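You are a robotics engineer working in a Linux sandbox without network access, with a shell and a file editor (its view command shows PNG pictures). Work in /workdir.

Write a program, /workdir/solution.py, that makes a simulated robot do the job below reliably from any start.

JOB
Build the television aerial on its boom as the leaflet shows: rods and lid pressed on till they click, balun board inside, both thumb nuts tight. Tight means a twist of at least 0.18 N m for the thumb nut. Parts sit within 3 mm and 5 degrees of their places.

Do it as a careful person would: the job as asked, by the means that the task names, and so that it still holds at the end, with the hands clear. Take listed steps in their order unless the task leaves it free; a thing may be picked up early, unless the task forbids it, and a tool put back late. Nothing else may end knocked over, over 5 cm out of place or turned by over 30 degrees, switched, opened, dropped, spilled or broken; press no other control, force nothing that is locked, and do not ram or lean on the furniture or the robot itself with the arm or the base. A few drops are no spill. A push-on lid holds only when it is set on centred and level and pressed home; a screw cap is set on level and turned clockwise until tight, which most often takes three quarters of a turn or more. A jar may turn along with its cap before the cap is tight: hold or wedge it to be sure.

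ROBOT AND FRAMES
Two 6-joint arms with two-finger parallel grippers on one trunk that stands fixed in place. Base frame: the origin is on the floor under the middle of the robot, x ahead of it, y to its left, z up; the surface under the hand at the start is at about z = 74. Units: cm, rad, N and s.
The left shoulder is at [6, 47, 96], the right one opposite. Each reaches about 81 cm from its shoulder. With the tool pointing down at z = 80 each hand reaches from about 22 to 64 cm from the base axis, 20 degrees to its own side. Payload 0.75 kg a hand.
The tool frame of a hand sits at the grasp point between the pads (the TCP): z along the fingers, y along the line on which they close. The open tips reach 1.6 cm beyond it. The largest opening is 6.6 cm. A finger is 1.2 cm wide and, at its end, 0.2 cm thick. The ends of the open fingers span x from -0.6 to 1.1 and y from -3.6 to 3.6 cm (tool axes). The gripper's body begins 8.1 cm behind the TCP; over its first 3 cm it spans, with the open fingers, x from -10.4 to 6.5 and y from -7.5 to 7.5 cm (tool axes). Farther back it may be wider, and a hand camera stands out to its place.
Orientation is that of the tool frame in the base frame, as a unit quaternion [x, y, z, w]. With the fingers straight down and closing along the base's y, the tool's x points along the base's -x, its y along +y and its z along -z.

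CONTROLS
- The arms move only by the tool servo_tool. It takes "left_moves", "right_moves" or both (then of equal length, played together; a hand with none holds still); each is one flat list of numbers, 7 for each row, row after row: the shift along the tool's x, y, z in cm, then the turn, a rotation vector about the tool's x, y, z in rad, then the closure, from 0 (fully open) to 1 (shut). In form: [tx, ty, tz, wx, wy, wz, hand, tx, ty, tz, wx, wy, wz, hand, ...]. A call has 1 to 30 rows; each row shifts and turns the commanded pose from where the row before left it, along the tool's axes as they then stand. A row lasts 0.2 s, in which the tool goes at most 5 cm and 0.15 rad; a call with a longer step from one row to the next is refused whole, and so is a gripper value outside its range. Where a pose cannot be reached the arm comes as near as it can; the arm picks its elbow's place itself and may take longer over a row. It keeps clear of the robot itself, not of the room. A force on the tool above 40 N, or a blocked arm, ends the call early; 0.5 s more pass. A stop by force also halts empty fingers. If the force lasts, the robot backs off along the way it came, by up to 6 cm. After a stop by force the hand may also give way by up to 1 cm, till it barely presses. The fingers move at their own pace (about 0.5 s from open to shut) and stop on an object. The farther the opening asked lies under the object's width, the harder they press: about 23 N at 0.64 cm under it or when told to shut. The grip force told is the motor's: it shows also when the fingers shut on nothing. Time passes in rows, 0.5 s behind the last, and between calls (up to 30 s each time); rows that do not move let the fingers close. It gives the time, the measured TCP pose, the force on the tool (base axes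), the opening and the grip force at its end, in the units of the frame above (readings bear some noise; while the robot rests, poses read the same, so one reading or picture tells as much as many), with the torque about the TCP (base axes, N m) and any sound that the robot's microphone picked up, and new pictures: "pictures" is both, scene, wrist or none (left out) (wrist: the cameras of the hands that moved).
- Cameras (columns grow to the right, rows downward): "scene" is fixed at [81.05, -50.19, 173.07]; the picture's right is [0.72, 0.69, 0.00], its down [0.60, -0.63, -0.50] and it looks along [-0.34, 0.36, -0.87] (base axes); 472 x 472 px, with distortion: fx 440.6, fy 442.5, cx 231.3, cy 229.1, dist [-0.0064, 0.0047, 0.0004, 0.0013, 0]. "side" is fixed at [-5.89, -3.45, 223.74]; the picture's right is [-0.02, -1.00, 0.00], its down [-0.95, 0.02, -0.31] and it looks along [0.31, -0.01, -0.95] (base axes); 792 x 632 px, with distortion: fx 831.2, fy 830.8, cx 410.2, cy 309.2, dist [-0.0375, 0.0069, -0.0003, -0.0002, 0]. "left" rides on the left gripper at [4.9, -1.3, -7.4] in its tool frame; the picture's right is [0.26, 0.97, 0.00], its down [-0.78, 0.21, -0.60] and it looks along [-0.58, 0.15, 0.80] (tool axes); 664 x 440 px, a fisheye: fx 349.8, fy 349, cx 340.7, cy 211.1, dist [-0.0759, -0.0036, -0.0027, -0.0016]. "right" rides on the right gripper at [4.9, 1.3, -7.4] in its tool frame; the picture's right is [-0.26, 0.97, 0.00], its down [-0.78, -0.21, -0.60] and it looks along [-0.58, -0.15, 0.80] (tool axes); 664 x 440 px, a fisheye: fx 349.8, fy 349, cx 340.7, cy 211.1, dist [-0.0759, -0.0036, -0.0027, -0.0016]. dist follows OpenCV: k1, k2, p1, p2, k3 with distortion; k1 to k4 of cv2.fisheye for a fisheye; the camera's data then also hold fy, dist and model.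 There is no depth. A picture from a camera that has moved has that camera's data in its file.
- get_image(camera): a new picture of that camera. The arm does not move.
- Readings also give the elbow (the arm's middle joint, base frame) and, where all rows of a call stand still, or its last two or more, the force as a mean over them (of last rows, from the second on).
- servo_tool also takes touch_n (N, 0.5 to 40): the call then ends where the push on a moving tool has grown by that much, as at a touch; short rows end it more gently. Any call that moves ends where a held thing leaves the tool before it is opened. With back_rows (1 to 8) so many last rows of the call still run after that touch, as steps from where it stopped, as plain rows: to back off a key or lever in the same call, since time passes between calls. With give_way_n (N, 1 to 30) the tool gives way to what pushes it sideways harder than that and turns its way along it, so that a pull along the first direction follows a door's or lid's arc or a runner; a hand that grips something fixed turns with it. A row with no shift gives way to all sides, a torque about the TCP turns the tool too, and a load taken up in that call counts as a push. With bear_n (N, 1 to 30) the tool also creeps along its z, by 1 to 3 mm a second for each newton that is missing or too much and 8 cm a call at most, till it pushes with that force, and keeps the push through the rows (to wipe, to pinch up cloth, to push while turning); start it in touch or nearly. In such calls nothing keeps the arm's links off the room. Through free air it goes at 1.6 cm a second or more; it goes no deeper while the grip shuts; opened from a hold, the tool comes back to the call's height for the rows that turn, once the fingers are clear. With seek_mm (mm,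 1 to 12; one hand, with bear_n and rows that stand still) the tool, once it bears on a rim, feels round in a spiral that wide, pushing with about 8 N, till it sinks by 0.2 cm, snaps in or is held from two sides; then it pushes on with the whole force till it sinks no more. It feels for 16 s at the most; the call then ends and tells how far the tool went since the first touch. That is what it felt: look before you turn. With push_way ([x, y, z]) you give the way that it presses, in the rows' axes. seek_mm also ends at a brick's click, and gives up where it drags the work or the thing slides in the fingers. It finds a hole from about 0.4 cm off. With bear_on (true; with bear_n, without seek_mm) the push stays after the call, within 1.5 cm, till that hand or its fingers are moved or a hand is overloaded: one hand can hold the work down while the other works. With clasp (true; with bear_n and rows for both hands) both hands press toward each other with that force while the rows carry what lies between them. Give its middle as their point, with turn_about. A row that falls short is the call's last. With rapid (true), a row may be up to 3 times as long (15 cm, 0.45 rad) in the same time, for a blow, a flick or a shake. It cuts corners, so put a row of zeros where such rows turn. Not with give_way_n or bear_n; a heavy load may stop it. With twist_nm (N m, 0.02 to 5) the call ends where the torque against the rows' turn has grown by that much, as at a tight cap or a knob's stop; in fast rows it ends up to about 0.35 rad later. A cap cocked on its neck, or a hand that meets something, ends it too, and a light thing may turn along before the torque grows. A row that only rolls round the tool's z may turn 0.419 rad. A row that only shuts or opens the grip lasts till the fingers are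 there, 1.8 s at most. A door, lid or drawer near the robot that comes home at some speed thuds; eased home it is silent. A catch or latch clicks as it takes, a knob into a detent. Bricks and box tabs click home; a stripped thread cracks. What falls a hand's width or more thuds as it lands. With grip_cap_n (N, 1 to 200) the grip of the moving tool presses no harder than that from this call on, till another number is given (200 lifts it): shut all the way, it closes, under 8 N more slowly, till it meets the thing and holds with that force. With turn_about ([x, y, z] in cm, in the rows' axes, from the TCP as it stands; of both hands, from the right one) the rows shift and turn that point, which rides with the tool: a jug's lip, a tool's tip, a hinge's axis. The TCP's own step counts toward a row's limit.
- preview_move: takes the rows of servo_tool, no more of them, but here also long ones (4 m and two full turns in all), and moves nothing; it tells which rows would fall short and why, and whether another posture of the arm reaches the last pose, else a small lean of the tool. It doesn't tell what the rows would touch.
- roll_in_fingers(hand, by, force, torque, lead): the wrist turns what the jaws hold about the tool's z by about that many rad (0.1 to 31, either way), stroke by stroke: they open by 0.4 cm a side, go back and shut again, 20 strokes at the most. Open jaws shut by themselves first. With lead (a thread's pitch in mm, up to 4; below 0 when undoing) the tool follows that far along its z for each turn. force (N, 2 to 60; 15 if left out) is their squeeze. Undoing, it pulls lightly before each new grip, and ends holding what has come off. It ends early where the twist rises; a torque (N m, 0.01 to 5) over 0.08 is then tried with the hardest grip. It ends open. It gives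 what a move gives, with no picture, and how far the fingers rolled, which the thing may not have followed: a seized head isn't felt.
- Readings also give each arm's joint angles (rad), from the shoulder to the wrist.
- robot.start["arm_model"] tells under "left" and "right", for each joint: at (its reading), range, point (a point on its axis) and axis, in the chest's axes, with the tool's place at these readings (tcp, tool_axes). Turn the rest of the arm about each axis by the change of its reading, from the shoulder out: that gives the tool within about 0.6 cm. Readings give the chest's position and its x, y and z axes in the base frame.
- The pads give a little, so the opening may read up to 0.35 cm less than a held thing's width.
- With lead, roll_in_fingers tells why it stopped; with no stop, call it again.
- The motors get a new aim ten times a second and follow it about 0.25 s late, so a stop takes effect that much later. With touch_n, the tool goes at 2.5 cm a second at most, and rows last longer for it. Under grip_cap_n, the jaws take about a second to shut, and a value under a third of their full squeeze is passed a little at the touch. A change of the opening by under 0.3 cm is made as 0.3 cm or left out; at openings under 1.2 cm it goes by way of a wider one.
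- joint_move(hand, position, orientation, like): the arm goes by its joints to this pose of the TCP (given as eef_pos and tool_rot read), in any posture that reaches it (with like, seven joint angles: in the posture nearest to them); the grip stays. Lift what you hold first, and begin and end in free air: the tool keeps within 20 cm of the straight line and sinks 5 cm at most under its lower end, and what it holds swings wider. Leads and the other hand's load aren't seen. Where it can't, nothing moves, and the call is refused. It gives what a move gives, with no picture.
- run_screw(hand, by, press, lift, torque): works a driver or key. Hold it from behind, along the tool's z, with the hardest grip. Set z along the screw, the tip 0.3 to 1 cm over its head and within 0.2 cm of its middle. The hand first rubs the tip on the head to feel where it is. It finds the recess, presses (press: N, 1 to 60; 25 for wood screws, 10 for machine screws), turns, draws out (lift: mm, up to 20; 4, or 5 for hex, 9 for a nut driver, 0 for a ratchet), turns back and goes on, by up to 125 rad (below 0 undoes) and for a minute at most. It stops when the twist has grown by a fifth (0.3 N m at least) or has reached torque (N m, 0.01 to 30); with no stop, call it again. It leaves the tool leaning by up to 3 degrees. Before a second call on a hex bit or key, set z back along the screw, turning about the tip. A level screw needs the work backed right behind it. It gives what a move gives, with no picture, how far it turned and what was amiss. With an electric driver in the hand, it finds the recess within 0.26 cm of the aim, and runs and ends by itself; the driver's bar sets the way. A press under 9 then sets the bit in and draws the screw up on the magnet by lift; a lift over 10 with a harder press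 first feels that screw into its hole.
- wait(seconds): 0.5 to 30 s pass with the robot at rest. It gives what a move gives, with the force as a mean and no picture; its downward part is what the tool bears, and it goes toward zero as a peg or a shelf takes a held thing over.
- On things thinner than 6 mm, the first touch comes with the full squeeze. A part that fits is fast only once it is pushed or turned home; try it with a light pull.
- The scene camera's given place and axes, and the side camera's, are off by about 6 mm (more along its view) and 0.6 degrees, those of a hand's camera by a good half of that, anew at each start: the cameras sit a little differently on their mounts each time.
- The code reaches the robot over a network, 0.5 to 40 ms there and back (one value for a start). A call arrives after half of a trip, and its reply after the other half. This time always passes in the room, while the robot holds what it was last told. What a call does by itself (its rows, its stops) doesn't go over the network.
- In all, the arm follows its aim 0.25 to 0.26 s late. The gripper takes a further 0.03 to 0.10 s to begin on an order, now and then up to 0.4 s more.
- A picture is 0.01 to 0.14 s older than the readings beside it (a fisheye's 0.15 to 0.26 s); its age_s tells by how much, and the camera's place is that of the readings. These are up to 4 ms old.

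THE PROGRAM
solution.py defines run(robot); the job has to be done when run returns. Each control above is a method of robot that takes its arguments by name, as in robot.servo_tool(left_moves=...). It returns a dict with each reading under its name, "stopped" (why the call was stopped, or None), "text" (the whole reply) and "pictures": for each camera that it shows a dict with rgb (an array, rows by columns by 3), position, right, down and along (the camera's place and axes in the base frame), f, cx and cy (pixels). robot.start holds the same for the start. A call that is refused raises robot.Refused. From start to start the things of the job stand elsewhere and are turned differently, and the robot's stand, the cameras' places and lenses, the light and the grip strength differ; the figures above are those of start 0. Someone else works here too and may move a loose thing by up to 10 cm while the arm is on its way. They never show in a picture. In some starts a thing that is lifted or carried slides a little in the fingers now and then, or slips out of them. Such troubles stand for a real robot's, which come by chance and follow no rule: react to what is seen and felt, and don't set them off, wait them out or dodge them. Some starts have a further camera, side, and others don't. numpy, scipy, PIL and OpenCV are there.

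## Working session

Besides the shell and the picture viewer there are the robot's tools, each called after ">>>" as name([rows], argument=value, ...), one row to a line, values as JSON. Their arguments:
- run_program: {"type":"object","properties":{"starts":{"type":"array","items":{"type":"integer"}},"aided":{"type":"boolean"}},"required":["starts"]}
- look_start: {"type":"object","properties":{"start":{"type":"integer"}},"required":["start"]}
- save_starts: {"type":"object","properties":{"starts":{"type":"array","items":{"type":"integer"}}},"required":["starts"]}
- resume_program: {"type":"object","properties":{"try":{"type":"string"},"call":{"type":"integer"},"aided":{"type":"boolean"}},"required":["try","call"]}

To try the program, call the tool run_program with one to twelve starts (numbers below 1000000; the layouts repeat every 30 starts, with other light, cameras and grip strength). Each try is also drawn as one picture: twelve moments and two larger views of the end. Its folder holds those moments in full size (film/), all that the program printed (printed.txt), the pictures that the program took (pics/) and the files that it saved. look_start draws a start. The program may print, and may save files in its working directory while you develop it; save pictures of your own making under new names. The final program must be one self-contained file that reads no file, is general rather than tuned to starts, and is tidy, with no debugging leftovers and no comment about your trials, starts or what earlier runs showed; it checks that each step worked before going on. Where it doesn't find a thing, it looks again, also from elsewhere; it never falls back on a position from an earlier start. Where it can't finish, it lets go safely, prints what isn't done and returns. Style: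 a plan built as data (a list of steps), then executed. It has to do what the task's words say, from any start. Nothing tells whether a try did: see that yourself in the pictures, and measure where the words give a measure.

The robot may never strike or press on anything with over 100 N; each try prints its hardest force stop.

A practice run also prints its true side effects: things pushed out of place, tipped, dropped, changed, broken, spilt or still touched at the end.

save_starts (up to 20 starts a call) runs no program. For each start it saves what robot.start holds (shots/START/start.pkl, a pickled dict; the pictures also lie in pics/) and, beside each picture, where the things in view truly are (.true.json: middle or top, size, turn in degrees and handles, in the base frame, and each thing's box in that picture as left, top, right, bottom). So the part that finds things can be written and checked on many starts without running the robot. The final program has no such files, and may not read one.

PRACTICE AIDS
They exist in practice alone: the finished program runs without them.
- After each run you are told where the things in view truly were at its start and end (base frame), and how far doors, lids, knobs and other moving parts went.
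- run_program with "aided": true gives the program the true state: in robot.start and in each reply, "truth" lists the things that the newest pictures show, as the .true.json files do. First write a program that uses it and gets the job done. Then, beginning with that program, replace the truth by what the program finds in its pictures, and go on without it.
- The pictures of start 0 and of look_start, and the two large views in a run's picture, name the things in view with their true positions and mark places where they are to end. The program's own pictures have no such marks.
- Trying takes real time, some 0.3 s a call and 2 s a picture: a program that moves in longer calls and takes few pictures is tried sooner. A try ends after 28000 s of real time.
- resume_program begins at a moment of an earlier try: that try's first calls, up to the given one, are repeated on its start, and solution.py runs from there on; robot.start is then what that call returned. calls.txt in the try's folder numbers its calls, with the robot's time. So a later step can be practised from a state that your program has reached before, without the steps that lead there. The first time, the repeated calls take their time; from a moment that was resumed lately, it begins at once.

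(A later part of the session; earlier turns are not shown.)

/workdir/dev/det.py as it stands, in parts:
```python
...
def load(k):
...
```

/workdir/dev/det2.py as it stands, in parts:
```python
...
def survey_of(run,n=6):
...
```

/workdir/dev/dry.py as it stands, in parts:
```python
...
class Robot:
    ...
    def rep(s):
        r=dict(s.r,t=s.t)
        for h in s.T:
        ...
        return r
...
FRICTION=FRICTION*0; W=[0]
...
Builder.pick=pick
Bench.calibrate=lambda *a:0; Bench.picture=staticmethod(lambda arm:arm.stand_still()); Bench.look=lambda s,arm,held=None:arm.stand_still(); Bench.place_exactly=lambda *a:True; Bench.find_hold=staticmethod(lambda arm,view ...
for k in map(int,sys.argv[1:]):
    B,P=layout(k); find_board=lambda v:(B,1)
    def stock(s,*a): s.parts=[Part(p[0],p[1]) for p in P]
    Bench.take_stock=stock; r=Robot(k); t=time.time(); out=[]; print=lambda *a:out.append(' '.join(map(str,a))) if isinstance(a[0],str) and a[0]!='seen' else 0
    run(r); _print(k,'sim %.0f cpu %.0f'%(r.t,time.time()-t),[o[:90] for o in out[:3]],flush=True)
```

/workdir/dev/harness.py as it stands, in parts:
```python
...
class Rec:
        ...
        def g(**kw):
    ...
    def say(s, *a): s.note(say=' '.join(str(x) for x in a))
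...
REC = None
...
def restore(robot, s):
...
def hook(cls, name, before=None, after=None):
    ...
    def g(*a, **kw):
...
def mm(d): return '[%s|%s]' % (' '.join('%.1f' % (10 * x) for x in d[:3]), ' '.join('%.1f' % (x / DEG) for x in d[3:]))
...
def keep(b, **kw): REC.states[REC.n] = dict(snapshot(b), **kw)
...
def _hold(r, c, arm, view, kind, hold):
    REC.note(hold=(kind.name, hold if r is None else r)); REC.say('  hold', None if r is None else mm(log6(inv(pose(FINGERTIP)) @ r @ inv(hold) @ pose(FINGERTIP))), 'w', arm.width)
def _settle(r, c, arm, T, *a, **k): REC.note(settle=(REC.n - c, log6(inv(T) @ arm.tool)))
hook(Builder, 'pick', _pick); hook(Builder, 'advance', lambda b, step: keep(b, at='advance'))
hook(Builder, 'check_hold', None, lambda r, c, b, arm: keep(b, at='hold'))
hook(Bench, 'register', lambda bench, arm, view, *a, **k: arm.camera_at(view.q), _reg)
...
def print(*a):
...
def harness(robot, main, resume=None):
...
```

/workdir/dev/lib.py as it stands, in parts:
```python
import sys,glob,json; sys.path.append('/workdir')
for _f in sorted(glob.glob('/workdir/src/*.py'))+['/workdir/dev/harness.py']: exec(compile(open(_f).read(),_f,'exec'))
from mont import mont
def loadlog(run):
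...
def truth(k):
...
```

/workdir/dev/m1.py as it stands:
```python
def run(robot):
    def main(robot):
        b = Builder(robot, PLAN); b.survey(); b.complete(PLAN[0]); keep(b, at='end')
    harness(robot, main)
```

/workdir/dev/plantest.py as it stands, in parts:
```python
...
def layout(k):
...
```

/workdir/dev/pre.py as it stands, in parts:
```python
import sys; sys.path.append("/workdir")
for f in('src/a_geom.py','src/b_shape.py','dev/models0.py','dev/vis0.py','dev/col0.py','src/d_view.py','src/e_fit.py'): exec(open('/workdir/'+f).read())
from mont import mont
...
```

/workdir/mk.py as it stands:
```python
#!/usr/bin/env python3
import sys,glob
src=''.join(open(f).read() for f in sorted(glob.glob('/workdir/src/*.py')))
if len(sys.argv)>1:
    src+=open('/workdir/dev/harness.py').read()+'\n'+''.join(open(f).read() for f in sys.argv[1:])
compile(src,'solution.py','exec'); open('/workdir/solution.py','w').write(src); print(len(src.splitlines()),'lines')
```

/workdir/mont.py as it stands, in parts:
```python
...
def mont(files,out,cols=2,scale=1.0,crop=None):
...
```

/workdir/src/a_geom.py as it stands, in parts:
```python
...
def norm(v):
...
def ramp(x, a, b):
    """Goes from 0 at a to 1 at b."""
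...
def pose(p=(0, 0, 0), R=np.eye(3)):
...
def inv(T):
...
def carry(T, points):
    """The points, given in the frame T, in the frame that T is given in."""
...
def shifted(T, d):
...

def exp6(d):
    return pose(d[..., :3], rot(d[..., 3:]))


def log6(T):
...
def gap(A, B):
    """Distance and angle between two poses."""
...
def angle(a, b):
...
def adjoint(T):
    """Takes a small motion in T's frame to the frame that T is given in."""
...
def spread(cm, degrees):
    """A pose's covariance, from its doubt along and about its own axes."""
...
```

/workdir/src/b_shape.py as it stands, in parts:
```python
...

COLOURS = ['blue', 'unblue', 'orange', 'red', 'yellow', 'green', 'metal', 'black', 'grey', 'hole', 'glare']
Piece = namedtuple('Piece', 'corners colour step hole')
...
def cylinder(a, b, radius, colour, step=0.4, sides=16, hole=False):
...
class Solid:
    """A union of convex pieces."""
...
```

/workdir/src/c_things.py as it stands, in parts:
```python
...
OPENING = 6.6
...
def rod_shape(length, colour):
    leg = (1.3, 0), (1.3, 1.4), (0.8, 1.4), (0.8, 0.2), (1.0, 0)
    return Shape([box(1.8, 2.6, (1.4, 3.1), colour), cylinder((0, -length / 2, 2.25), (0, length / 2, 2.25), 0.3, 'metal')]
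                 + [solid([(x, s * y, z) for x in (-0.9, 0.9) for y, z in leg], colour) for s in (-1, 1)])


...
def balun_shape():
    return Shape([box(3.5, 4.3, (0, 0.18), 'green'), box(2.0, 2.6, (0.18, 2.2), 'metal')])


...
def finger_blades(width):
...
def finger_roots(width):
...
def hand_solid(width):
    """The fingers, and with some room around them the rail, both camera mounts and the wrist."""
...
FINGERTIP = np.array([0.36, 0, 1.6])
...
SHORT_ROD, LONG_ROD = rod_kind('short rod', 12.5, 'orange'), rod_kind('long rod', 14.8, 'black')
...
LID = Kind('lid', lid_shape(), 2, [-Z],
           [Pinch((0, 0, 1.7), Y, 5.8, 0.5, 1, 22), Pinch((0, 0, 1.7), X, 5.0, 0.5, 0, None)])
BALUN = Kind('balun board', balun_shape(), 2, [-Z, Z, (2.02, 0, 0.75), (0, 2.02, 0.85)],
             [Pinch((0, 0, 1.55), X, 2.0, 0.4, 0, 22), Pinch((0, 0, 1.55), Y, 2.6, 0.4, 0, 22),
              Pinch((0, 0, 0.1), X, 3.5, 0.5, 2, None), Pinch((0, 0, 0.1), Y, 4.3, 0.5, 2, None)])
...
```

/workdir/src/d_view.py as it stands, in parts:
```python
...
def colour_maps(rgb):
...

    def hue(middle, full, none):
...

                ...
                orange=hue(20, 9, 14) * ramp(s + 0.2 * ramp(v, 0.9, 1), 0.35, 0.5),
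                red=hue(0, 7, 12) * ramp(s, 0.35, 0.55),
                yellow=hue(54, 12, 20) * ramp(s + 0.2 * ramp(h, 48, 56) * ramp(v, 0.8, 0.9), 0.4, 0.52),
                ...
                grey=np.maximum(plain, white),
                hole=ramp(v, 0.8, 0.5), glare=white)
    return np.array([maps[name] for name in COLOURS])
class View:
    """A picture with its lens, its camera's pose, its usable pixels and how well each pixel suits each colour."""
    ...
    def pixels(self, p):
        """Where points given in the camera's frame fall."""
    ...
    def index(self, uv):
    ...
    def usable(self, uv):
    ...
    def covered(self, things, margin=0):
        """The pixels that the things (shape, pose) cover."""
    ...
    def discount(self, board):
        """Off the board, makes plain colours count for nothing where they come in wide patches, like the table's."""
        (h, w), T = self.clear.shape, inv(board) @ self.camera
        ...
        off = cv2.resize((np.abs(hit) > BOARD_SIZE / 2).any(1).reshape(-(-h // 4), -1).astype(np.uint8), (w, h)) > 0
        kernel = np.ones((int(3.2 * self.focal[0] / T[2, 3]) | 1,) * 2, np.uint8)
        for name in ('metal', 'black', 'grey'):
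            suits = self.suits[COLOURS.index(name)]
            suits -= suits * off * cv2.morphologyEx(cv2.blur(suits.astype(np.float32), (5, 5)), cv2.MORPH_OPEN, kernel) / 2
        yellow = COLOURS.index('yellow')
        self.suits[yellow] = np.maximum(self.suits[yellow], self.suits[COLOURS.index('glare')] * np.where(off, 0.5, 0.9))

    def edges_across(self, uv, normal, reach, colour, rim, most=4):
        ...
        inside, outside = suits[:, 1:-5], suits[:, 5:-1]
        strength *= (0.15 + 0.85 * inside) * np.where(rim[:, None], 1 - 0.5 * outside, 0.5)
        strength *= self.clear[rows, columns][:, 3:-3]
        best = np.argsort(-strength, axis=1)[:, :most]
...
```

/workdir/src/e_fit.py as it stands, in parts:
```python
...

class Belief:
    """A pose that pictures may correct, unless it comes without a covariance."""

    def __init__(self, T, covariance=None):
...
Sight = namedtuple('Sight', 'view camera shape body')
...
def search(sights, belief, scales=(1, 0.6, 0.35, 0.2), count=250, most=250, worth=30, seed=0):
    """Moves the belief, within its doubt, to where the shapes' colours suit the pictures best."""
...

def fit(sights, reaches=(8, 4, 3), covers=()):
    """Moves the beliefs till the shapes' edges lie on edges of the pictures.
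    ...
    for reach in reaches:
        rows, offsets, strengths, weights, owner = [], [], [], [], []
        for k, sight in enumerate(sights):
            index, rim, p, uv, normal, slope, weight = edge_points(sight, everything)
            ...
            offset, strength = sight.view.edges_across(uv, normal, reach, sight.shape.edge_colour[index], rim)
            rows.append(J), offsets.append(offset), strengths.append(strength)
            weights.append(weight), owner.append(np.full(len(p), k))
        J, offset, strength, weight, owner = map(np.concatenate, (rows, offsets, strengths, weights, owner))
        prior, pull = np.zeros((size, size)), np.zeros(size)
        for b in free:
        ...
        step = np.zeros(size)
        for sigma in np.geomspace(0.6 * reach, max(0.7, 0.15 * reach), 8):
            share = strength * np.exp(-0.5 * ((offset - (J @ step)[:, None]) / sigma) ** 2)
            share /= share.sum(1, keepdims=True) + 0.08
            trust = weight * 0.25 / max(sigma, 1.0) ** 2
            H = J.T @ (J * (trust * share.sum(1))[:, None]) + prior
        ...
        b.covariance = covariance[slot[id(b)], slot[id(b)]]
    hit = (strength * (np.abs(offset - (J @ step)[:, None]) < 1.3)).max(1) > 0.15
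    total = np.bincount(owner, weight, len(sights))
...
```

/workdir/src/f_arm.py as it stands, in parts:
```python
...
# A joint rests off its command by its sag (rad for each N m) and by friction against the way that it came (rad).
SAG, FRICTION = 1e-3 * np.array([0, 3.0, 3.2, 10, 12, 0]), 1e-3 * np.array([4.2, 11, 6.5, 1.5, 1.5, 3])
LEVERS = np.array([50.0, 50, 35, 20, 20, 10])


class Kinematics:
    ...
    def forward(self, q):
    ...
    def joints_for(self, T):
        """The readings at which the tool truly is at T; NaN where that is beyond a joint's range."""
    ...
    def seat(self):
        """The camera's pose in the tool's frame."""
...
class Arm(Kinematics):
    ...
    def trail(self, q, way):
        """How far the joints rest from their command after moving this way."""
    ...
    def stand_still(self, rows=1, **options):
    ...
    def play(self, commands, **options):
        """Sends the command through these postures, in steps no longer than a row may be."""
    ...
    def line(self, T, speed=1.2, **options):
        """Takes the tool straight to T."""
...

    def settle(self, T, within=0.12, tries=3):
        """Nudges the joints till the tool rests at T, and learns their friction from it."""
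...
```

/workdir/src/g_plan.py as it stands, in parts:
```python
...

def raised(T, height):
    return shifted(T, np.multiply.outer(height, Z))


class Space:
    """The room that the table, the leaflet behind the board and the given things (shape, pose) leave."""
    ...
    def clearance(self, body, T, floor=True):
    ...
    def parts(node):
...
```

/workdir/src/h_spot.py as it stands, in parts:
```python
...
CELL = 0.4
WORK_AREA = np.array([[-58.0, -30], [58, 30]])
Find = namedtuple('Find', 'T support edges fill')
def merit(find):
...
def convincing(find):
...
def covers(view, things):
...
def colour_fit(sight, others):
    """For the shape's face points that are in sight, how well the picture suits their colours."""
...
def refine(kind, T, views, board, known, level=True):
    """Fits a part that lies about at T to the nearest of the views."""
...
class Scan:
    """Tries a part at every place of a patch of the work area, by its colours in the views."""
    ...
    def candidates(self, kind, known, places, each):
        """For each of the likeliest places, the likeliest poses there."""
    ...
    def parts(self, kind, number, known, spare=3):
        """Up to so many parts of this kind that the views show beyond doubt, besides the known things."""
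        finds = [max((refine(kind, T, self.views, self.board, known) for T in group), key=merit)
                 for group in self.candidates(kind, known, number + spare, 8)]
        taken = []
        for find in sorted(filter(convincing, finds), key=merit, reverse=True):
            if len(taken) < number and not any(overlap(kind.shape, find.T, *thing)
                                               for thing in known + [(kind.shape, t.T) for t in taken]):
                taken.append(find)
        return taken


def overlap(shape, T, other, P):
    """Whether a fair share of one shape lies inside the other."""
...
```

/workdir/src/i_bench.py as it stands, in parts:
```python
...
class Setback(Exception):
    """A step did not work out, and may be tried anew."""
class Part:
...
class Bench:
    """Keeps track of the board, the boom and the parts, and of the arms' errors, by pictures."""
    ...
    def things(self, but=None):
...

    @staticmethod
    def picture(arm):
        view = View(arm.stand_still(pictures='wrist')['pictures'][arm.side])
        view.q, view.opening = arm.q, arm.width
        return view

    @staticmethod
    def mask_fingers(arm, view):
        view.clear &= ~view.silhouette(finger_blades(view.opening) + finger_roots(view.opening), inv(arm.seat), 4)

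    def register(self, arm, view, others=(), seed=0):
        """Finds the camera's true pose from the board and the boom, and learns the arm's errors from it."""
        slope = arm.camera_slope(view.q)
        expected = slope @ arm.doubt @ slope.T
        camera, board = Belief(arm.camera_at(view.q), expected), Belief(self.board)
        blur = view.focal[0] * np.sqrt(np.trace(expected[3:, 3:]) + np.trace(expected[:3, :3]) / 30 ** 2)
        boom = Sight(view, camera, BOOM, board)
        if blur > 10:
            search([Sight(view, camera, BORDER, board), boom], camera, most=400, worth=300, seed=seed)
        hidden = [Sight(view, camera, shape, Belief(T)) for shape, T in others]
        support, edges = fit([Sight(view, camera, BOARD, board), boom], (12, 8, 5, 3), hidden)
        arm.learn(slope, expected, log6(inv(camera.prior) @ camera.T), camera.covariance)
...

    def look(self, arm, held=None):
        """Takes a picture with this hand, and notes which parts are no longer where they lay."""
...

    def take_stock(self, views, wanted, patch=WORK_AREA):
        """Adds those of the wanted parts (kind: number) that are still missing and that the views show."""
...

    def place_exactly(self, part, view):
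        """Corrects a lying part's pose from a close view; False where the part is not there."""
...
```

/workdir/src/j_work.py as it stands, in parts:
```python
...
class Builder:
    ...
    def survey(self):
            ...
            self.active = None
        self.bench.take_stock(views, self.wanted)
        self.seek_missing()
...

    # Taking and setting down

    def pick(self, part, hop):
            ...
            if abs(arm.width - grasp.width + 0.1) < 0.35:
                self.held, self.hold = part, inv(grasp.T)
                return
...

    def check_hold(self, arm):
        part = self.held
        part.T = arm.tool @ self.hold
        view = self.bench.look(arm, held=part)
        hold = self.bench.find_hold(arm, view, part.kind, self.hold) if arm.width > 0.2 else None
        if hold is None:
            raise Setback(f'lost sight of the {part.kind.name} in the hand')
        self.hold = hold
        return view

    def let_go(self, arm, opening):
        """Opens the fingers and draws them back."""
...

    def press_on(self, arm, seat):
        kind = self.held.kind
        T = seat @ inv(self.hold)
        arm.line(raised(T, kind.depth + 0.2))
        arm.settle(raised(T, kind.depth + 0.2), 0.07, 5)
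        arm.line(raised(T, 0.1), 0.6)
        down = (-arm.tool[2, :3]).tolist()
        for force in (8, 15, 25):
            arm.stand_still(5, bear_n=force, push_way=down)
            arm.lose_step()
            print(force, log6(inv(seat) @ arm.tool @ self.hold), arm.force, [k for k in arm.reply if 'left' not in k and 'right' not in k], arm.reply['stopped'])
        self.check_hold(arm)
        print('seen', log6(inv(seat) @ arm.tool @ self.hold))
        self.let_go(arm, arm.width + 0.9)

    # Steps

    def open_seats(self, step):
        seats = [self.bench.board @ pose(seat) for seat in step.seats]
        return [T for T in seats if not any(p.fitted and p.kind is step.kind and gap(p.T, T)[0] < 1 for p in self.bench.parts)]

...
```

View /workdir/pics/m.png

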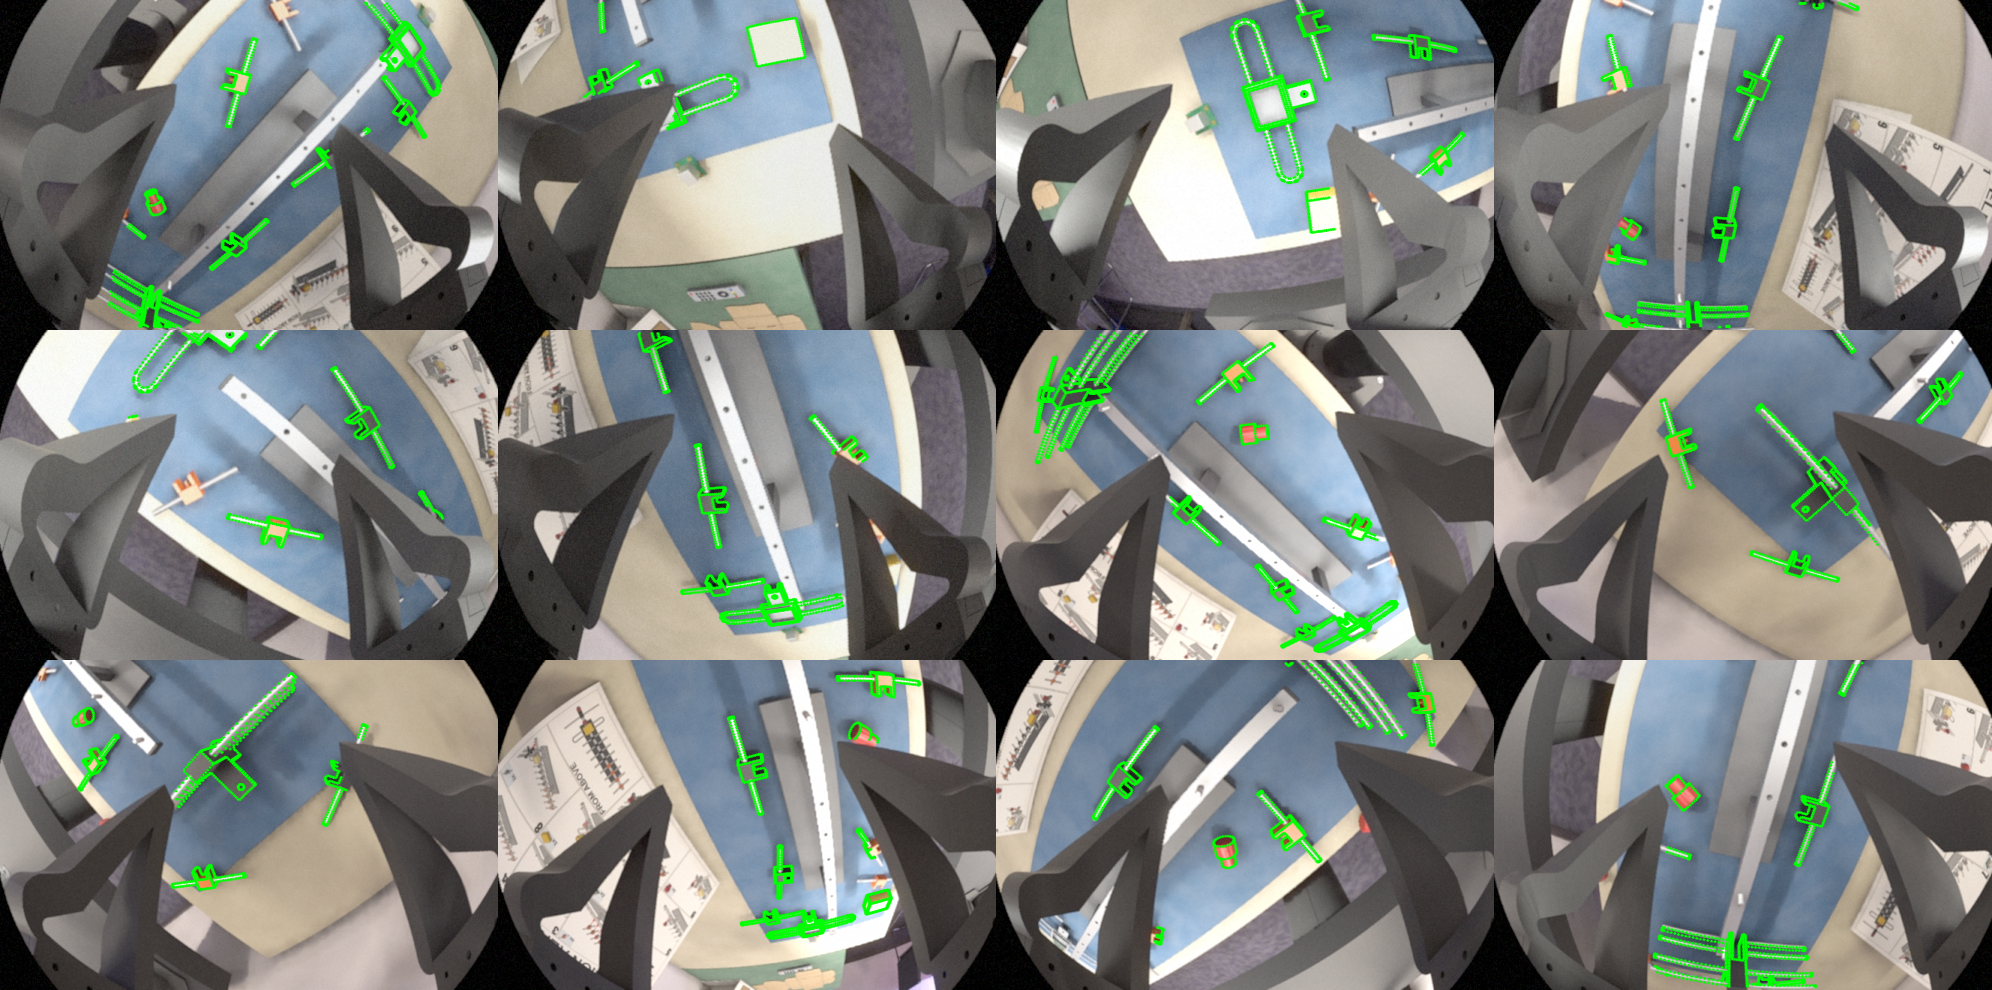

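```bash
cd /workdir && export OMP_NUM_THREADS=1 && cat > /tmp/z.py <<'E'
exec(open('/workdir/dev/det2.py').read())
bench,views=survey_of('011'); B=bench.board; B0,P=layout(11); W=B@inv(B0); ims=[]
for kind,T,_ in P:
    c=carry(inv(B0)@T,kind.shape.centre)
    if kind in(BALUN,LID) or kind is SHORT_ROD and c[0]<-20:
        for v in views:
            uv=v.pixels(carry(inv(v.camera)@W@T,kind.shape.centre))
            if v.usable(uv) and 35<uv[0]<620 and 35<uv[1]<400:
                x,y=uv.astype(int); cr=v.rgb[y-35:y+35,x-35:x+35]; col={BALUN:'green',LID:'yellow'}.get(kind,'orange')
                m=(v.suits[COLOURS.index(col)][y-35:y+35,x-35:x+35].astype(float)*255).astype(np.uint8)
                ims.append(np.vstack([big(cr,3,1),big(np.dstack([m]*3),3,1)])); px=v.rgb[y,x]; print(kind.name,px,cv2.cvtColor(px[None,None].astype(np.float32)/255,cv2.COLOR_RGB2HSV)[0,0])
mont(ims,'/workdir/pics/m.png',9)
E
python3 /tmp/z.py
```

```text
balun board [217 210 202] [32.    0.07  0.85]
balun board [238 232 224] [34.29  0.06  0.93]
balun board [179 174 162] [42.35  0.09  0.7 ]
short rod [247 195 151] [27.5   0.39  0.97]
short rod [255 216 164] [34.29  0.36  1.  ]
lid [229 230 210] [63.    0.09  0.9 ]
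lid [254 255 246] [66.67  0.04  1.  ]
lid [223 195 121] [43.53  0.46  0.87]
```

View /workdir/pics/m.png

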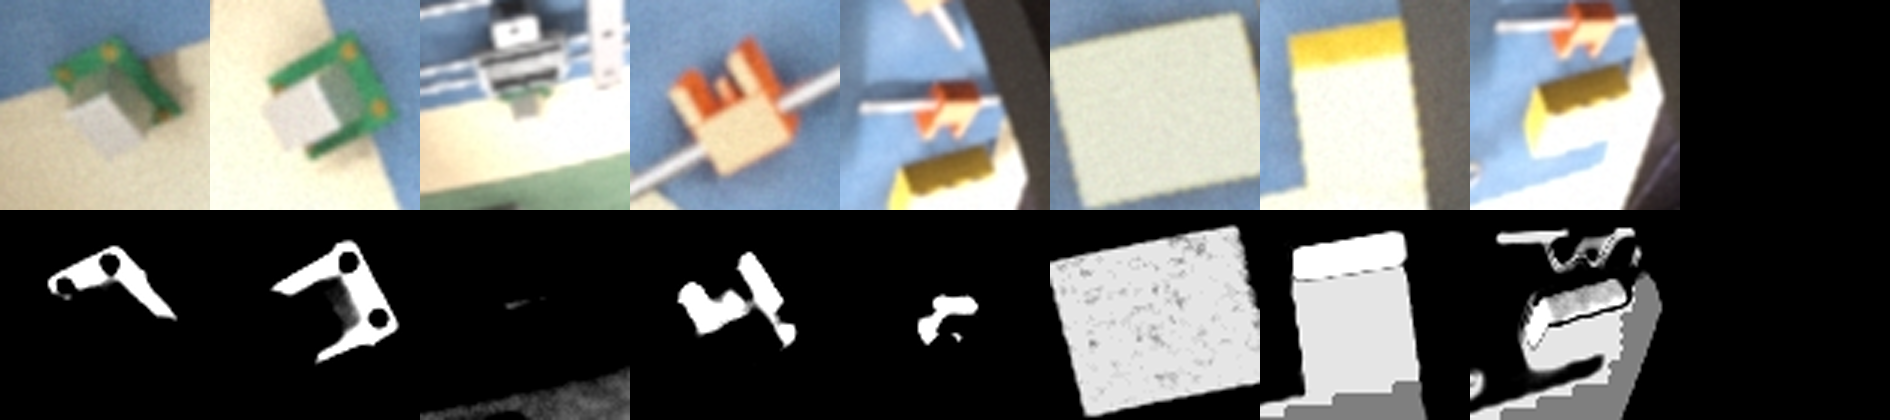

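```bash
cd /workdir && export OMP_NUM_THREADS=1 && python3 - <<'E'
def sub(f,*pairs):
    s=open('/workdir/src/'+f).read()
    for a,b in zip(pairs[::2],pairs[1::2]):
        assert a in s,(f,a); s=s.replace(a,b)
    open('/workdir/src/'+f,'w').write(s)
sub('b_shape.py',"'grey', 'hole', 'glare']","'grey', 'hole', 'tin', 'glare', 'cream']")
sub('d_view.py',"hole=ramp(v, 0.8, 0.5), glare=white)","hole=ramp(v, 0.8, 0.5), tin=np.maximum(np.maximum(plain, white), 0.5 - 0.3 * blue), glare=white,\n                cream=hue(32, 14, 22) * ramp(s, 0.1, 0.18) * ramp(v, 0.7, 0.85))",
"red=hue(0, 7, 12) * ramp(s, 0.35, 0.55)","red=hue(0, 7, 12) * ramp(s + 0.15 * ramp(v, 0.7, 0.95), 0.35, 0.55)",
"""        yellow = COLOURS.index('yellow')
        self.suits[yellow] = np.maximum(self.suits[yellow], self.suits[COLOURS.index('glare')] * np.where(off, 0.5, 0.9))
""","""        for colour, washed in (map(COLOURS.index, pair) for pair in (('yellow', 'glare'), ('orange', 'cream'))):
            self.suits[colour] = np.maximum(self.suits[colour], self.suits[washed] * np.where(off, 0.5, 0.9))
""",
"""Off the board, makes plain colours count for nothing where they come in wide patches, like the table's.""","""Washed-out and plain colours tell much on the blue board, but nothing where the table has them too.""",
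"""        strength *= (0.15 + 0.85 * inside) * np.where(rim[:, None], 1 - 0.5 * outside, 0.5)
""","""        vivid = np.isin(colour, [COLOURS.index(name) for name in ('orange', 'red', 'green')])[:, None]
        strength *= (0.15 + 0.85 * inside) * np.where(rim[:, None], 1 - (0.5 + 0.25 * vivid) * outside, 0.5)
""")
sub('c_things.py',"(0.18, 2.2), 'metal')","(0.18, 2.2), 'tin')",
"cylinder((0, -length / 2, 2.25), (0, length / 2, 2.25), 0.3, 'metal')]\n","cylinder((0, -length / 2, 2.25), (0, length / 2, 2.25), 0.3, 'metal'),\n                  cylinder(0.9 * Z, 1.4 * Z, 0.22, colour, sides=8)]\n")
sub('e_fit.py',"def fit(sights, reaches=(8, 4, 3), covers=()):","def fit(sights, reaches=(8, 4, 3), covers=(), faith=0.25):","weight * 0.25 / max","weight * faith / max")
sub('f_arm.py',"SAG, FRICTION = 1e-3 * np.array([0, 3.0, 3.2, 10, 12, 0])","SAG, FRICTION = 1e-3 * np.array([0, 3.0, 3.2, 10, 12, 0])",
"""    def settle(self, T""",'''    def press(self, T, force, point, rows=2):
        """Leans on the work with this force, straight down at a point of the tool, which is at T."""
        goal = self.joints_for(T)
        heights = carry(self.forward(goal + 1e-4 * np.eye(7, 6)), point)[:, 2]
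        levers = (heights[:6] - heights[6]) / 1e-4 / 100
        sinking = self.joints_for(raised(T, -0.1)) - goal
        way = np.sign(sinking) * (np.abs(sinking) * LEVERS > 0.03)
        command = goal - self.trail(goal, way) - COMPLIANCE * levers * force
        return not np.isnan(command).any() and self.play(np.vstack([np.linspace(self.command, command, rows + 1)[1:], command, command]))

    def settle(self, T''',
"\nLEVERS =","\nCOMPLIANCE = 1e-3 * np.array([3.5, 3.8, 3.5, 11, 11.5, 0])\nLEVERS =")
sub('g_plan.py','''def raised(T, height):
    return shifted(T, np.multiply.outer(height, Z))


''','')
sub('a_geom.py','''def exp6(d):''','''def raised(T, height):
    return shifted(T, np.multiply.outer(height, Z))


def exp6(d):''')
s=open('/workdir/src/i_bench.py').read()
a=s.index('    def look(self'); b=s.index('    def take_stock')
s=s[:a]+'''    def look(self, arm, view=None, held=None):
        """Places a picture of this hand's camera, and notes which parts are no longer where they lay."""
        view = view or self.picture(arm)
        self.mask_fingers(arm, view)
        self.register(arm, view, self.things()[1:])
        view.discount(self.board)
        sights = covers(view, self.things())
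        for part, sight in zip(self.parts, sights[1:]):
            if not part.fitted and part is not held and norm(view.camera[:3, 3] - part.T[:3, 3]) < 35:
                suits, share = colour_fit(sight, sights)
                part.doubted |= share > 0.6 and suits.mean() < 0.22
        return view

    def sightings(self, views, spots):
        """In how many of the views each spot (board's frame) shows well."""
        count = np.zeros(len(spots))
        for view in views:
            p = carry(inv(view.camera) @ self.board, spots)
            count += (view.clear & ~view.covered(self.things()))[view.index(view.pixels(p))] * ramp(norm(p), 50, 35)
        return count

'''+s[b:]
a=s.index('    def take_stock'); b=s.index('    def place_exactly')
s=s[:a]+'''    def take_stock(self, views, missing, patch=WORK_AREA):
        """Adds those of the missing parts (kind: number) that the views show; gives the places of unsure finds."""
        scan, hints = Scan(views, self.board, patch), []
        for kind, number in missing.items():
            sure, unsure = scan.parts(kind, number, self.things())
            self.parts += [Part(kind, find.T) for find in sure]
            hints += [find.T[:3, 3] for find in unsure[:number - len(sure)]]
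        return hints

'''+s[b:]
a=s.index('    @staticmethod\n    def find_hold')
s=s[:a]+'''    @staticmethod
    def find_hold(arm, view, kind, hold):
        """The pose in the tool's frame of a part that was held at hold and may have slid; None where it is not seen."""
        camera, A = Belief(arm.seat), adjoint(inv(hold) @ pose(FINGERTIP - 0.4 * Z))
        fingers = [Sight(view, camera, Solid(finger_blades(view.opening) + finger_roots(view.opening)), Belief(np.eye(4)))]

        def attempt(slack, reaches, seed=None):
            body = Belief(hold, A @ spread([0.1 * slack, 0.04, 0.08 * slack], [0.8, 1.5 * slack, 0.8]) @ A.T)
            sight = Sight(view, camera, kind.shape, body)
            if seed is not None:
                search([sight], body, worth=300, seed=seed)
            (support,), (edges,) = fit([sight], reaches, fingers, faith=0.1)
            suits = colour_fit(sight, fingers)[0]
            return Find(body.T, support, edges, suits.sum() / (len(suits) + 1))

        best = attempt(1, (5, 4, 3))
        if merit(best) < 1.65:
            rivals = [attempt(3, (10, 6, 4, 3))] + [attempt(slack, (8, 5, 4, 3), slack) for slack in (3, 5, 8)]
            best = max([best] + [rival for rival in rivals if merit(rival) > merit(best) + 0.1], key=merit)
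        return best if convincing(best) else None
'''
open('/workdir/src/i_bench.py','w').write(s)
sub('h_spot.py','''        taken = []
        for find in sorted(filter(convincing, finds), key=merit, reverse=True):
            if len(taken) < number and not any(overlap(kind.shape, find.T, *thing)
                                               for thing in known + [(kind.shape, t.T) for t in taken]):
                taken.append(find)
        return taken
''','''        sure, unsure = [], []
        for find in sorted(finds, key=merit, reverse=True):
            if not any(overlap(kind.shape, find.T, *thing) for thing in known + [(kind.shape, t.T) for t in sure]):
                (sure if convincing(find) else unsure).append(find)
        return sure[:number], [find for find in unsure if merit(find) > 0.8]
''',"that the views show beyond doubt, besides the known things.","that the views show beyond doubt, besides the known things; and unsure finds.")
s=open('/workdir/src/j_work.py').read()
a=s.index('        self.bench.take_stock(views, self.wanted)'); b=s.index('    # Taking and setting')
s=s[:a]+'''        self.seek_missing(views, self.bench.take_stock(views, self.missing()))

    def missing(self):
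        short = {kind: n - sum(p.kind is kind for p in self.bench.parts) for kind, n in self.wanted.items()}
        return {kind: n for kind, n in short.items() if n > 0}

    def seek_missing(self, views, hints, most=16):
        """Looks for parts that are unaccounted for: at the hinted places first, then wherever least has been seen."""
        bench = self.bench
        spots = np.array([(x, y, 0) for x in np.arange(-50, 51, 2) for y in np.arange(-21, 20, 2)], float)
        nearness = np.exp(-(norm(spots[:, None] - spots) / 8) ** 2)
        worth = 0.3 ** bench.sightings(views, spots)
        for _ in range(most):
            if not self.missing():
                return
            for hint in hints:
                worth += 10 * np.exp(-(norm(carry(bench.board, spots) - hint) / 7) ** 2)
            spot = spots[(nearness @ worth).argmax()]
            target, fresh = carry(bench.board, spot), []
            arm = min(self.arms, key=lambda a: norm(a.shoulder - target))
            for heading in (-20, 100):
                T = bench.vantage(arm, target, heading, 29)
                if T is not None:
                    self.travel(arm, T, OPENING, bench.sky if bench.sky.clearance(hand_solid(OPENING), arm.tool) > 1 else None)
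                    fresh.append(bench.look(arm))
            worth *= 0.3 ** bench.sightings(fresh, spots) * np.where(norm(spots - spot) < 6, 0.3, 1)
            hints, views = [], views + fresh
            if fresh:
                bench.take_stock(fresh, self.missing(), np.clip(spot[:2] + [[-20], [20]], *WORK_AREA))

    def clear_doubts(self):
        doubted = [p for p in self.bench.parts if p.doubted]
        self.bench.parts = [p for p in self.bench.parts if not p.doubted]
        self.seek_missing([], [p.T[:3, 3] for p in doubted])

'''+s[b:]
s=s.replace("            hints, views = [], views + fresh\n","            hints = []\n")
s=s.replace("self.held, self.hold = part, inv(grasp.T)","self.held, self.hold = part, inv(grasp.T @ exp6(log6(inv(T) @ arm.tool) * [1, 0, 1, 0, 1, 0]))")
a=s.index('    def check_hold'); b=s.index('    def let_go')
s=s[:a]+'''    def check_hold(self, arm):
        part, view = self.held, self.bench.picture(arm)
        find = self.bench.find_hold(arm, view, part.kind, self.hold) if arm.width > 0.2 else None
        if find is None:
            raise Setback(f'lost sight of the {part.kind.name} in the hand')
        self.hold, part.T = find.T, arm.tool @ find.T
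        self.bench.look(arm, view, part)

'''+s[b:]
a=s.index('    def press_on'); b=s.index('    # Steps')
s=s[:a]+'''    def press_on(self, arm, seat):
        kind = self.held.kind
        T = seat @ inv(self.hold)
        arm.line(raised(T, kind.depth - 0.1))
        arm.settle(raised(T, kind.depth - 0.1), 0.07, 5)
        off = lambda: mm(log6(inv(seat) @ arm.tool @ self.hold))
        print('above', off())
        arm.line(raised(T, 0.2), 0.5)
        print('down', off(), arm.force)
        for force in (3, 7, 12, 18, 25):
            height = (arm.tool @ self.hold)[2, 3] - seat[2, 3]
            arm.press(raised(T, height - 0.1), force, carry(self.hold, 1.4 * Z))
            print(force, off(), arm.reply[arm.side + '_mean force'], [l for l in arm.reply['text'].split('\\n') if not l.startswith(('left', 'right', 'chest', 't:'))])
        arm.press(arm.tool, 0, carry(self.hold, 1.4 * Z))
        self.check_hold(arm)
        print('seen', off())
        self.let_go(arm, arm.width + 0.9)

'''+s[b:]
open('/workdir/src/j_work.py','w').write(s)
s=open('/workdir/dev/harness.py').read()
s=s.replace("hold if r is None else r)); REC.say('  hold', None if r is None else mm(log6(inv(pose(FINGERTIP)) @ r @ inv(hold) @ pose(FINGERTIP))), 'w', arm.width)","hold if r is None else r.T), hold0=hold); REC.say('  hold', None if r is None else mm(log6(inv(pose(FINGERTIP)) @ r.T @ inv(hold) @ pose(FINGERTIP))) + ' sup %.2f fill %.2f n %d' % (r.support, r.fill, r.edges), 'w', arm.width)")
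s=s.replace("hook(Builder, 'check_hold', None, lambda r, c, b, arm: keep(b, at='hold'))","hook(Builder, 'check_hold', lambda b, arm: keep(b, at='hold'))")
open('/workdir/dev/harness.py','w').write(s)
s=open('/workdir/dev/dry.py').read()
s=s.replace("Bench.look=lambda s,arm,held=None:arm.stand_still()","Bench.look=lambda s,arm,view=None,held=None:view or arm.stand_still(); Bench.sightings=lambda s,v,spots:0*spots[:,0]").replace("lambda arm,view,kind,hold:hold","lambda arm,view,kind,hold:Find(hold,1,1,1)").replace("for p in P]\n","for p in P]; return []\n").replace("dict(s.r,t=s.t)","dict(s.r,t=s.t,**{h+'_mean force':[0,0,0] for h in s.T})").replace("a[0]!='seen'","a[0] not in('seen','above','down')")
open('/workdir/dev/dry.py','w').write(s)
E
cat > dev/sub.py <<'E'
def sub(f,*pairs):
    f='/workdir/'+(f if '/' in f else 'src/'+f); s=open(f).read()
    for a,b in zip(pairs[::2],pairs[1::2]):
        assert a in s,(f,a); s=s.replace(a,b)
    open(f,'w').write(s)
def between(f,a,b,new):
    f='/workdir/'+(f if '/' in f else 'src/'+f); s=open(f).read(); i=s.index(a); j=s.index(b,i) if b else len(s)
    open(f,'w').write(s[:i]+new+s[j:])
E
cat > /tmp/z.py <<'E'
exec(open('/workdir/dev/lib.py').read())
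L=loadlog('011'); ST=pickle.load(open('runs/011_start11/states.pkl','rb'))
for i in (99,114):
    b=restore(None,ST[i]); arm=b.active; H=b.hold; v=View(L[i]['r']['pictures'][arm.side]); v.opening=arm.width
    G=min(SHORT_ROD.grasps,key=lambda g:gap(inv(g.T),H)[0]+gap(inv(g.T),H)[1]*3+(5*angle(g.T[:3,2],-Z) if i==114 else 0)); H0=inv(G.T)
    for d in ([0,0,0,0,0,0],[.1,0,.1,0,.02,0],[-.1,0,.1,0,-.02,0],[.3,0,-.3,0,.1,0],[0,0,-.5,0,0,0],[0,0,0,0,-.2,0]):
        t=time.time(); f=Bench.find_hold(arm,v,SHORT_ROD,pose(FINGERTIP)@exp6(np.array(d,float))@inv(pose(FINGERTIP))@H0)
        print(i,d,f and (mm(log6(inv(pose(FINGERTIP))@f.T@inv(H0)@pose(FINGERTIP))),'%.2f %.2f'%(f.support,f.fill)),'%.2fs'%(time.time()-t))
E
python3 /tmp/z.py; python3 dev/det2.py 011
```

```text
99 [0, 0, 0, 0, 0, 0] ('[-1.3 -0.1 3.3|0.1 0.9 -0.1]', '0.84 0.82') 0.08s
99 [0.1, 0, 0.1, 0, 0.02, 0] ('[-1.3 -0.1 3.3|0.1 0.9 -0.1]', '0.84 0.82') 0.08s
99 [-0.1, 0, 0.1, 0, -0.02, 0] ('[-1.3 -0.1 3.3|0.1 0.9 -0.1]', '0.84 0.82') 0.08s
99 [0.3, 0, -0.3, 0, 0.1, 0] ('[-1.2 -0.1 3.2|0.1 1.0 -0.1]', '0.79 0.82') 0.08s
99 [0, 0, -0.5, 0, 0, 0] ('[-1.2 -0.1 3.2|0.0 0.9 -0.1]', '0.84 0.82') 0.08s
99 [0, 0, 0, 0, -0.2, 0] ('[-1.3 -0.1 3.3|0.1 0.8 -0.1]', '0.84 0.82') 0.08s
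114 [0, 0, 0, 0, 0, 0] ('[0.4 0.1 -0.2|0.0 0.7 0.8]', '0.58 0.82') 0.08s
114 [0.1, 0, 0.1, 0, 0.02, 0] ('[0.3 0.2 0.2|0.1 1.1 0.8]', '0.59 0.82') 0.08s
114 [-0.1, 0, 0.1, 0, -0.02, 0] ('[-0.6 0.3 0.8|0.3 -1.0 1.0]', '0.57 0.83') 0.08s
114 [0.3, 0, -0.3, 0, 0.1, 0] ('[0.7 0.0 -0.8|0.0 5.4 0.4]', '0.65 0.81') 0.08s
114 [0, 0, -0.5, 0, 0, 0] ('[0.6 0.4 -5.2|0.2 -0.6 -0.2]', '0.48 0.85') 0.08s
114 [0, 0, 0, 0, -0.2, 0] ('[-0.8 -0.1 -0.3|-0.1 -11.9 -0.7]', '0.44 0.78') 0.08s
11 t 6.8 8.9 12
  balun board  [-46.   5.   1.] 99.00   0 at truth: sup 0.59 fill 0.61 n 143
  long rod     [45. 12.  1.] 0.07  31 at truth: sup 0.41 fill 0.75 n 188
  thumb nut    [ 26. -21.   0.] 19.92   5 at truth: sup 0.00 fill 0.00 n 0
  thumb nut    [10. -8.  1.] 0.11  88 at truth: sup 0.30 fill 0.61 n 101
```

```bash
cd /workdir && export OMP_NUM_THREADS=1 && python3 - <<'E'
exec(open('dev/sub.py').read())
sub('e_fit.py',"rows, offsets, strengths, weights, owner = [], [], [], [], []\n","points = []\n",
"""            rows.append(J), offsets.append(offset), strengths.append(strength)
            weights.append(weight), owner.append(np.full(len(p), k))
        J, offset, strength, weight, owner = map(np.concatenate, (rows, offsets, strengths, weights, owner))
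""","""            points.append((J, offset, strength, weight, np.full(len(p), k), ROUNDING * sight.view.focal[0] / norm(p)))
        J, offset, strength, weight, owner, slop = map(np.concatenate, zip(*points))
""",
"""        for sigma in np.geomspace(0.6 * reach, max(0.7, 0.15 * reach), 8):
            share = strength * np.exp(-0.5 * ((offset - (J @ step)[:, None]) / sigma) ** 2)
""","""        for sigma in np.hypot(np.geomspace(0.6 * reach, max(0.65, 0.15 * reach), 8)[:, None], slop):
            share = strength * np.exp(-0.5 * ((offset - (J @ step)[:, None]) / sigma[:, None]) ** 2)
""","max(sigma, 1.0) ** 2","np.maximum(sigma, 1.0) ** 2","[:, None]) < 1.3)).max(1)","[:, None]) < 1 + slop[:, None])).max(1)",
"\n\nclass Belief:","\nROUNDING = 0.03  # how far a real, rounded edge may lie from its model\n\n\nclass Belief:")
E
python3 /tmp/z.py | tail -6; cat > /tmp/y.py <<'E'
exec(open('/workdir/dev/det2.py').read())
bench,views=survey_of('011'); B=bench.board; B0,P=layout(11); W=B@inv(B0)
T=[W@p[1] for p in P if p[0] is BALUN][0]; print(carry(inv(B),T[:3,3]),T[:3,2],[t for t in truth(11) if 'balun' in t['name']][0])
sc=Scan(views,B,WORK_AREA)
for g in sc.candidates(BALUN,bench.things(),4,8):
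    print([(carry(inv(B),P[:3,3]).round().tolist(),'%.2f %.2f'%refine(BALUN,P,views,B,bench.things())[1:4:2]) for P in g])
E
python3 /tmp/y.py
```

```text
114 [0, 0, 0, 0, 0, 0] ('[0.4 0.1 -0.1|-0.1 0.9 0.8]', '0.71 0.82') 0.14s
114 [0.1, 0, 0.1, 0, 0.02, 0] ('[0.3 0.1 0.3|-0.0 1.4 0.8]', '0.72 0.82') 0.14s
114 [-0.1, 0, 0.1, 0, -0.02, 0] ('[-0.2 0.2 0.7|0.1 0.1 0.9]', '0.68 0.83') 0.14s
114 [0.3, 0, -0.3, 0, 0.1, 0] ('[0.4 0.1 -0.5|0.1 4.8 0.5]', '0.77 0.81') 0.15s
114 [0, 0, -0.5, 0, 0, 0] ('[0.5 0.4 -5.1|0.2 -0.7 -0.2]', '0.57 0.85') 0.14s
114 [0, 0, 0, 0, -0.2, 0] ('[-0.8 0.0 -0.3|-0.3 -11.5 -0.6]', '0.63 0.79') 0.14s
[-46.1   4.8   0. ] [0. 0. 1.] {'name': 'balun board', 'centre': [50.8, 48.6, 75.6], 'size': [3.5, 4.3, 2.2], 'yaw': 9.0, 'tilt': 14, 'foot_top_z': [74.0, 77.3], 'box': [668, 113, 686, 147]}
[([24.0, -23.0, 1.0], '0.10 0.93'), ([24.0, -23.0, 1.0], '0.05 0.95'), ([24.0, -23.0, 1.0], '0.05 0.78'), ([24.0, -23.0, 1.0], '0.03 0.77'), ([24.0, -25.0, 1.0], '0.00 0.00'), ([25.0, -22.0, 1.0], '0.00 0.00'), ([23.0, -22.0, -1.0], '0.07 0.53'), ([22.0, -23.0, -1.0], '0.04 0.54')]
[([33.0, -25.0, 1.0], '0.03 0.97'), ([32.0, -23.0, 1.0], '0.10 0.95'), ([34.0, -27.0, 1.0], '0.00 0.94'), ([31.0, -24.0, 1.0], '0.15 0.95'), ([34.0, -27.0, 1.0], '0.00 0.81'), ([31.0, -24.0, 1.0], '0.00 0.00'), ([33.0, -23.0, -1.0], '0.06 0.59'), ([33.0, -22.0, -1.0], '0.02 0.60')]
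[([34.0, -26.0, 1.0], '0.12 0.98'), ([33.0, -26.0, 1.0], '0.12 0.98'), ([34.0, -27.0, 1.0], '0.00 0.94'), ([33.0, -27.0, 1.0], '0.09 0.71'), ([34.0, -27.0, 1.0], '0.00 0.81'), ([37.0, -29.0, -1.0], '0.01 0.49'), ([37.0, -29.0, -1.0], '0.01 0.59'), ([37.0, -29.0, -1.0], '0.03 0.55')]
[([32.0, -24.0, 1.0], '0.05 0.97'), ([31.0, -23.0, 1.0], '0.15 0.97'), ([31.0, -23.0, 1.0], '0.09 0.98'), ([31.0, -23.0, 1.0], '0.14 0.97'), ([31.0, -23.0, 1.0], '0.08 0.75'), ([31.0, -23.0, 1.0], '0.00 0.00'), ([33.0, -23.0, -1.0], '0.06 0.59'), ([33.0, -22.0, -1.0], '0.02 0.60')]
```

```bash
cd /workdir && export OMP_NUM_THREADS=1 && python3 - <<'E'
exec(open('dev/sub.py').read())
sub('h_spot.py',"[[-58.0, -30], [58, 30]]","[[-56.0, -23], [56, 26]]")
sub('d_view.py',"""        kernel = np.ones((int(3.2 * self.focal[0] / T[2, 3]) | 1,) * 2, np.uint8)
        for name in ('metal', 'black', 'grey'):
            suits = self.suits[COLOURS.index(name)]
""","""        for name, wide in (('metal', 3.2), ('black', 3.2), ('grey', 3.2), ('green', 5.5)):
            suits, kernel = self.suits[COLOURS.index(name)], np.ones((int(wide * self.focal[0] / T[2, 3]) | 1,) * 2, np.uint8)
""")
E
python3 dev/det2.py 011; python3 dev/dry.py 1; ./mk.py dev/m1.py
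```

```text
11 t 11.9 13.6 12
  balun board  [-46.   5.   1.] 99.00   0 at truth: sup 0.58 fill 0.60 n 143
  long rod     [45. 12.  1.] 0.07  31 at truth: sup 0.40 fill 0.72 n 184
  thumb nut    [ 26. -21.   0.] 19.93   5 at truth: sup 0.00 fill 0.00 n 0
  thumb nut    [10. -8.  1.] 0.11  88 at truth: sup 0.31 fill 0.62 n 101
1 sim 445 cpu 41 ['press on the four long rods: no way to bring a long rod to its place', 'press on the four long rods: no way to bring a long rod to its place', 'press on the four long rods: no way to bring a long rod to its place']
1738 lines
```

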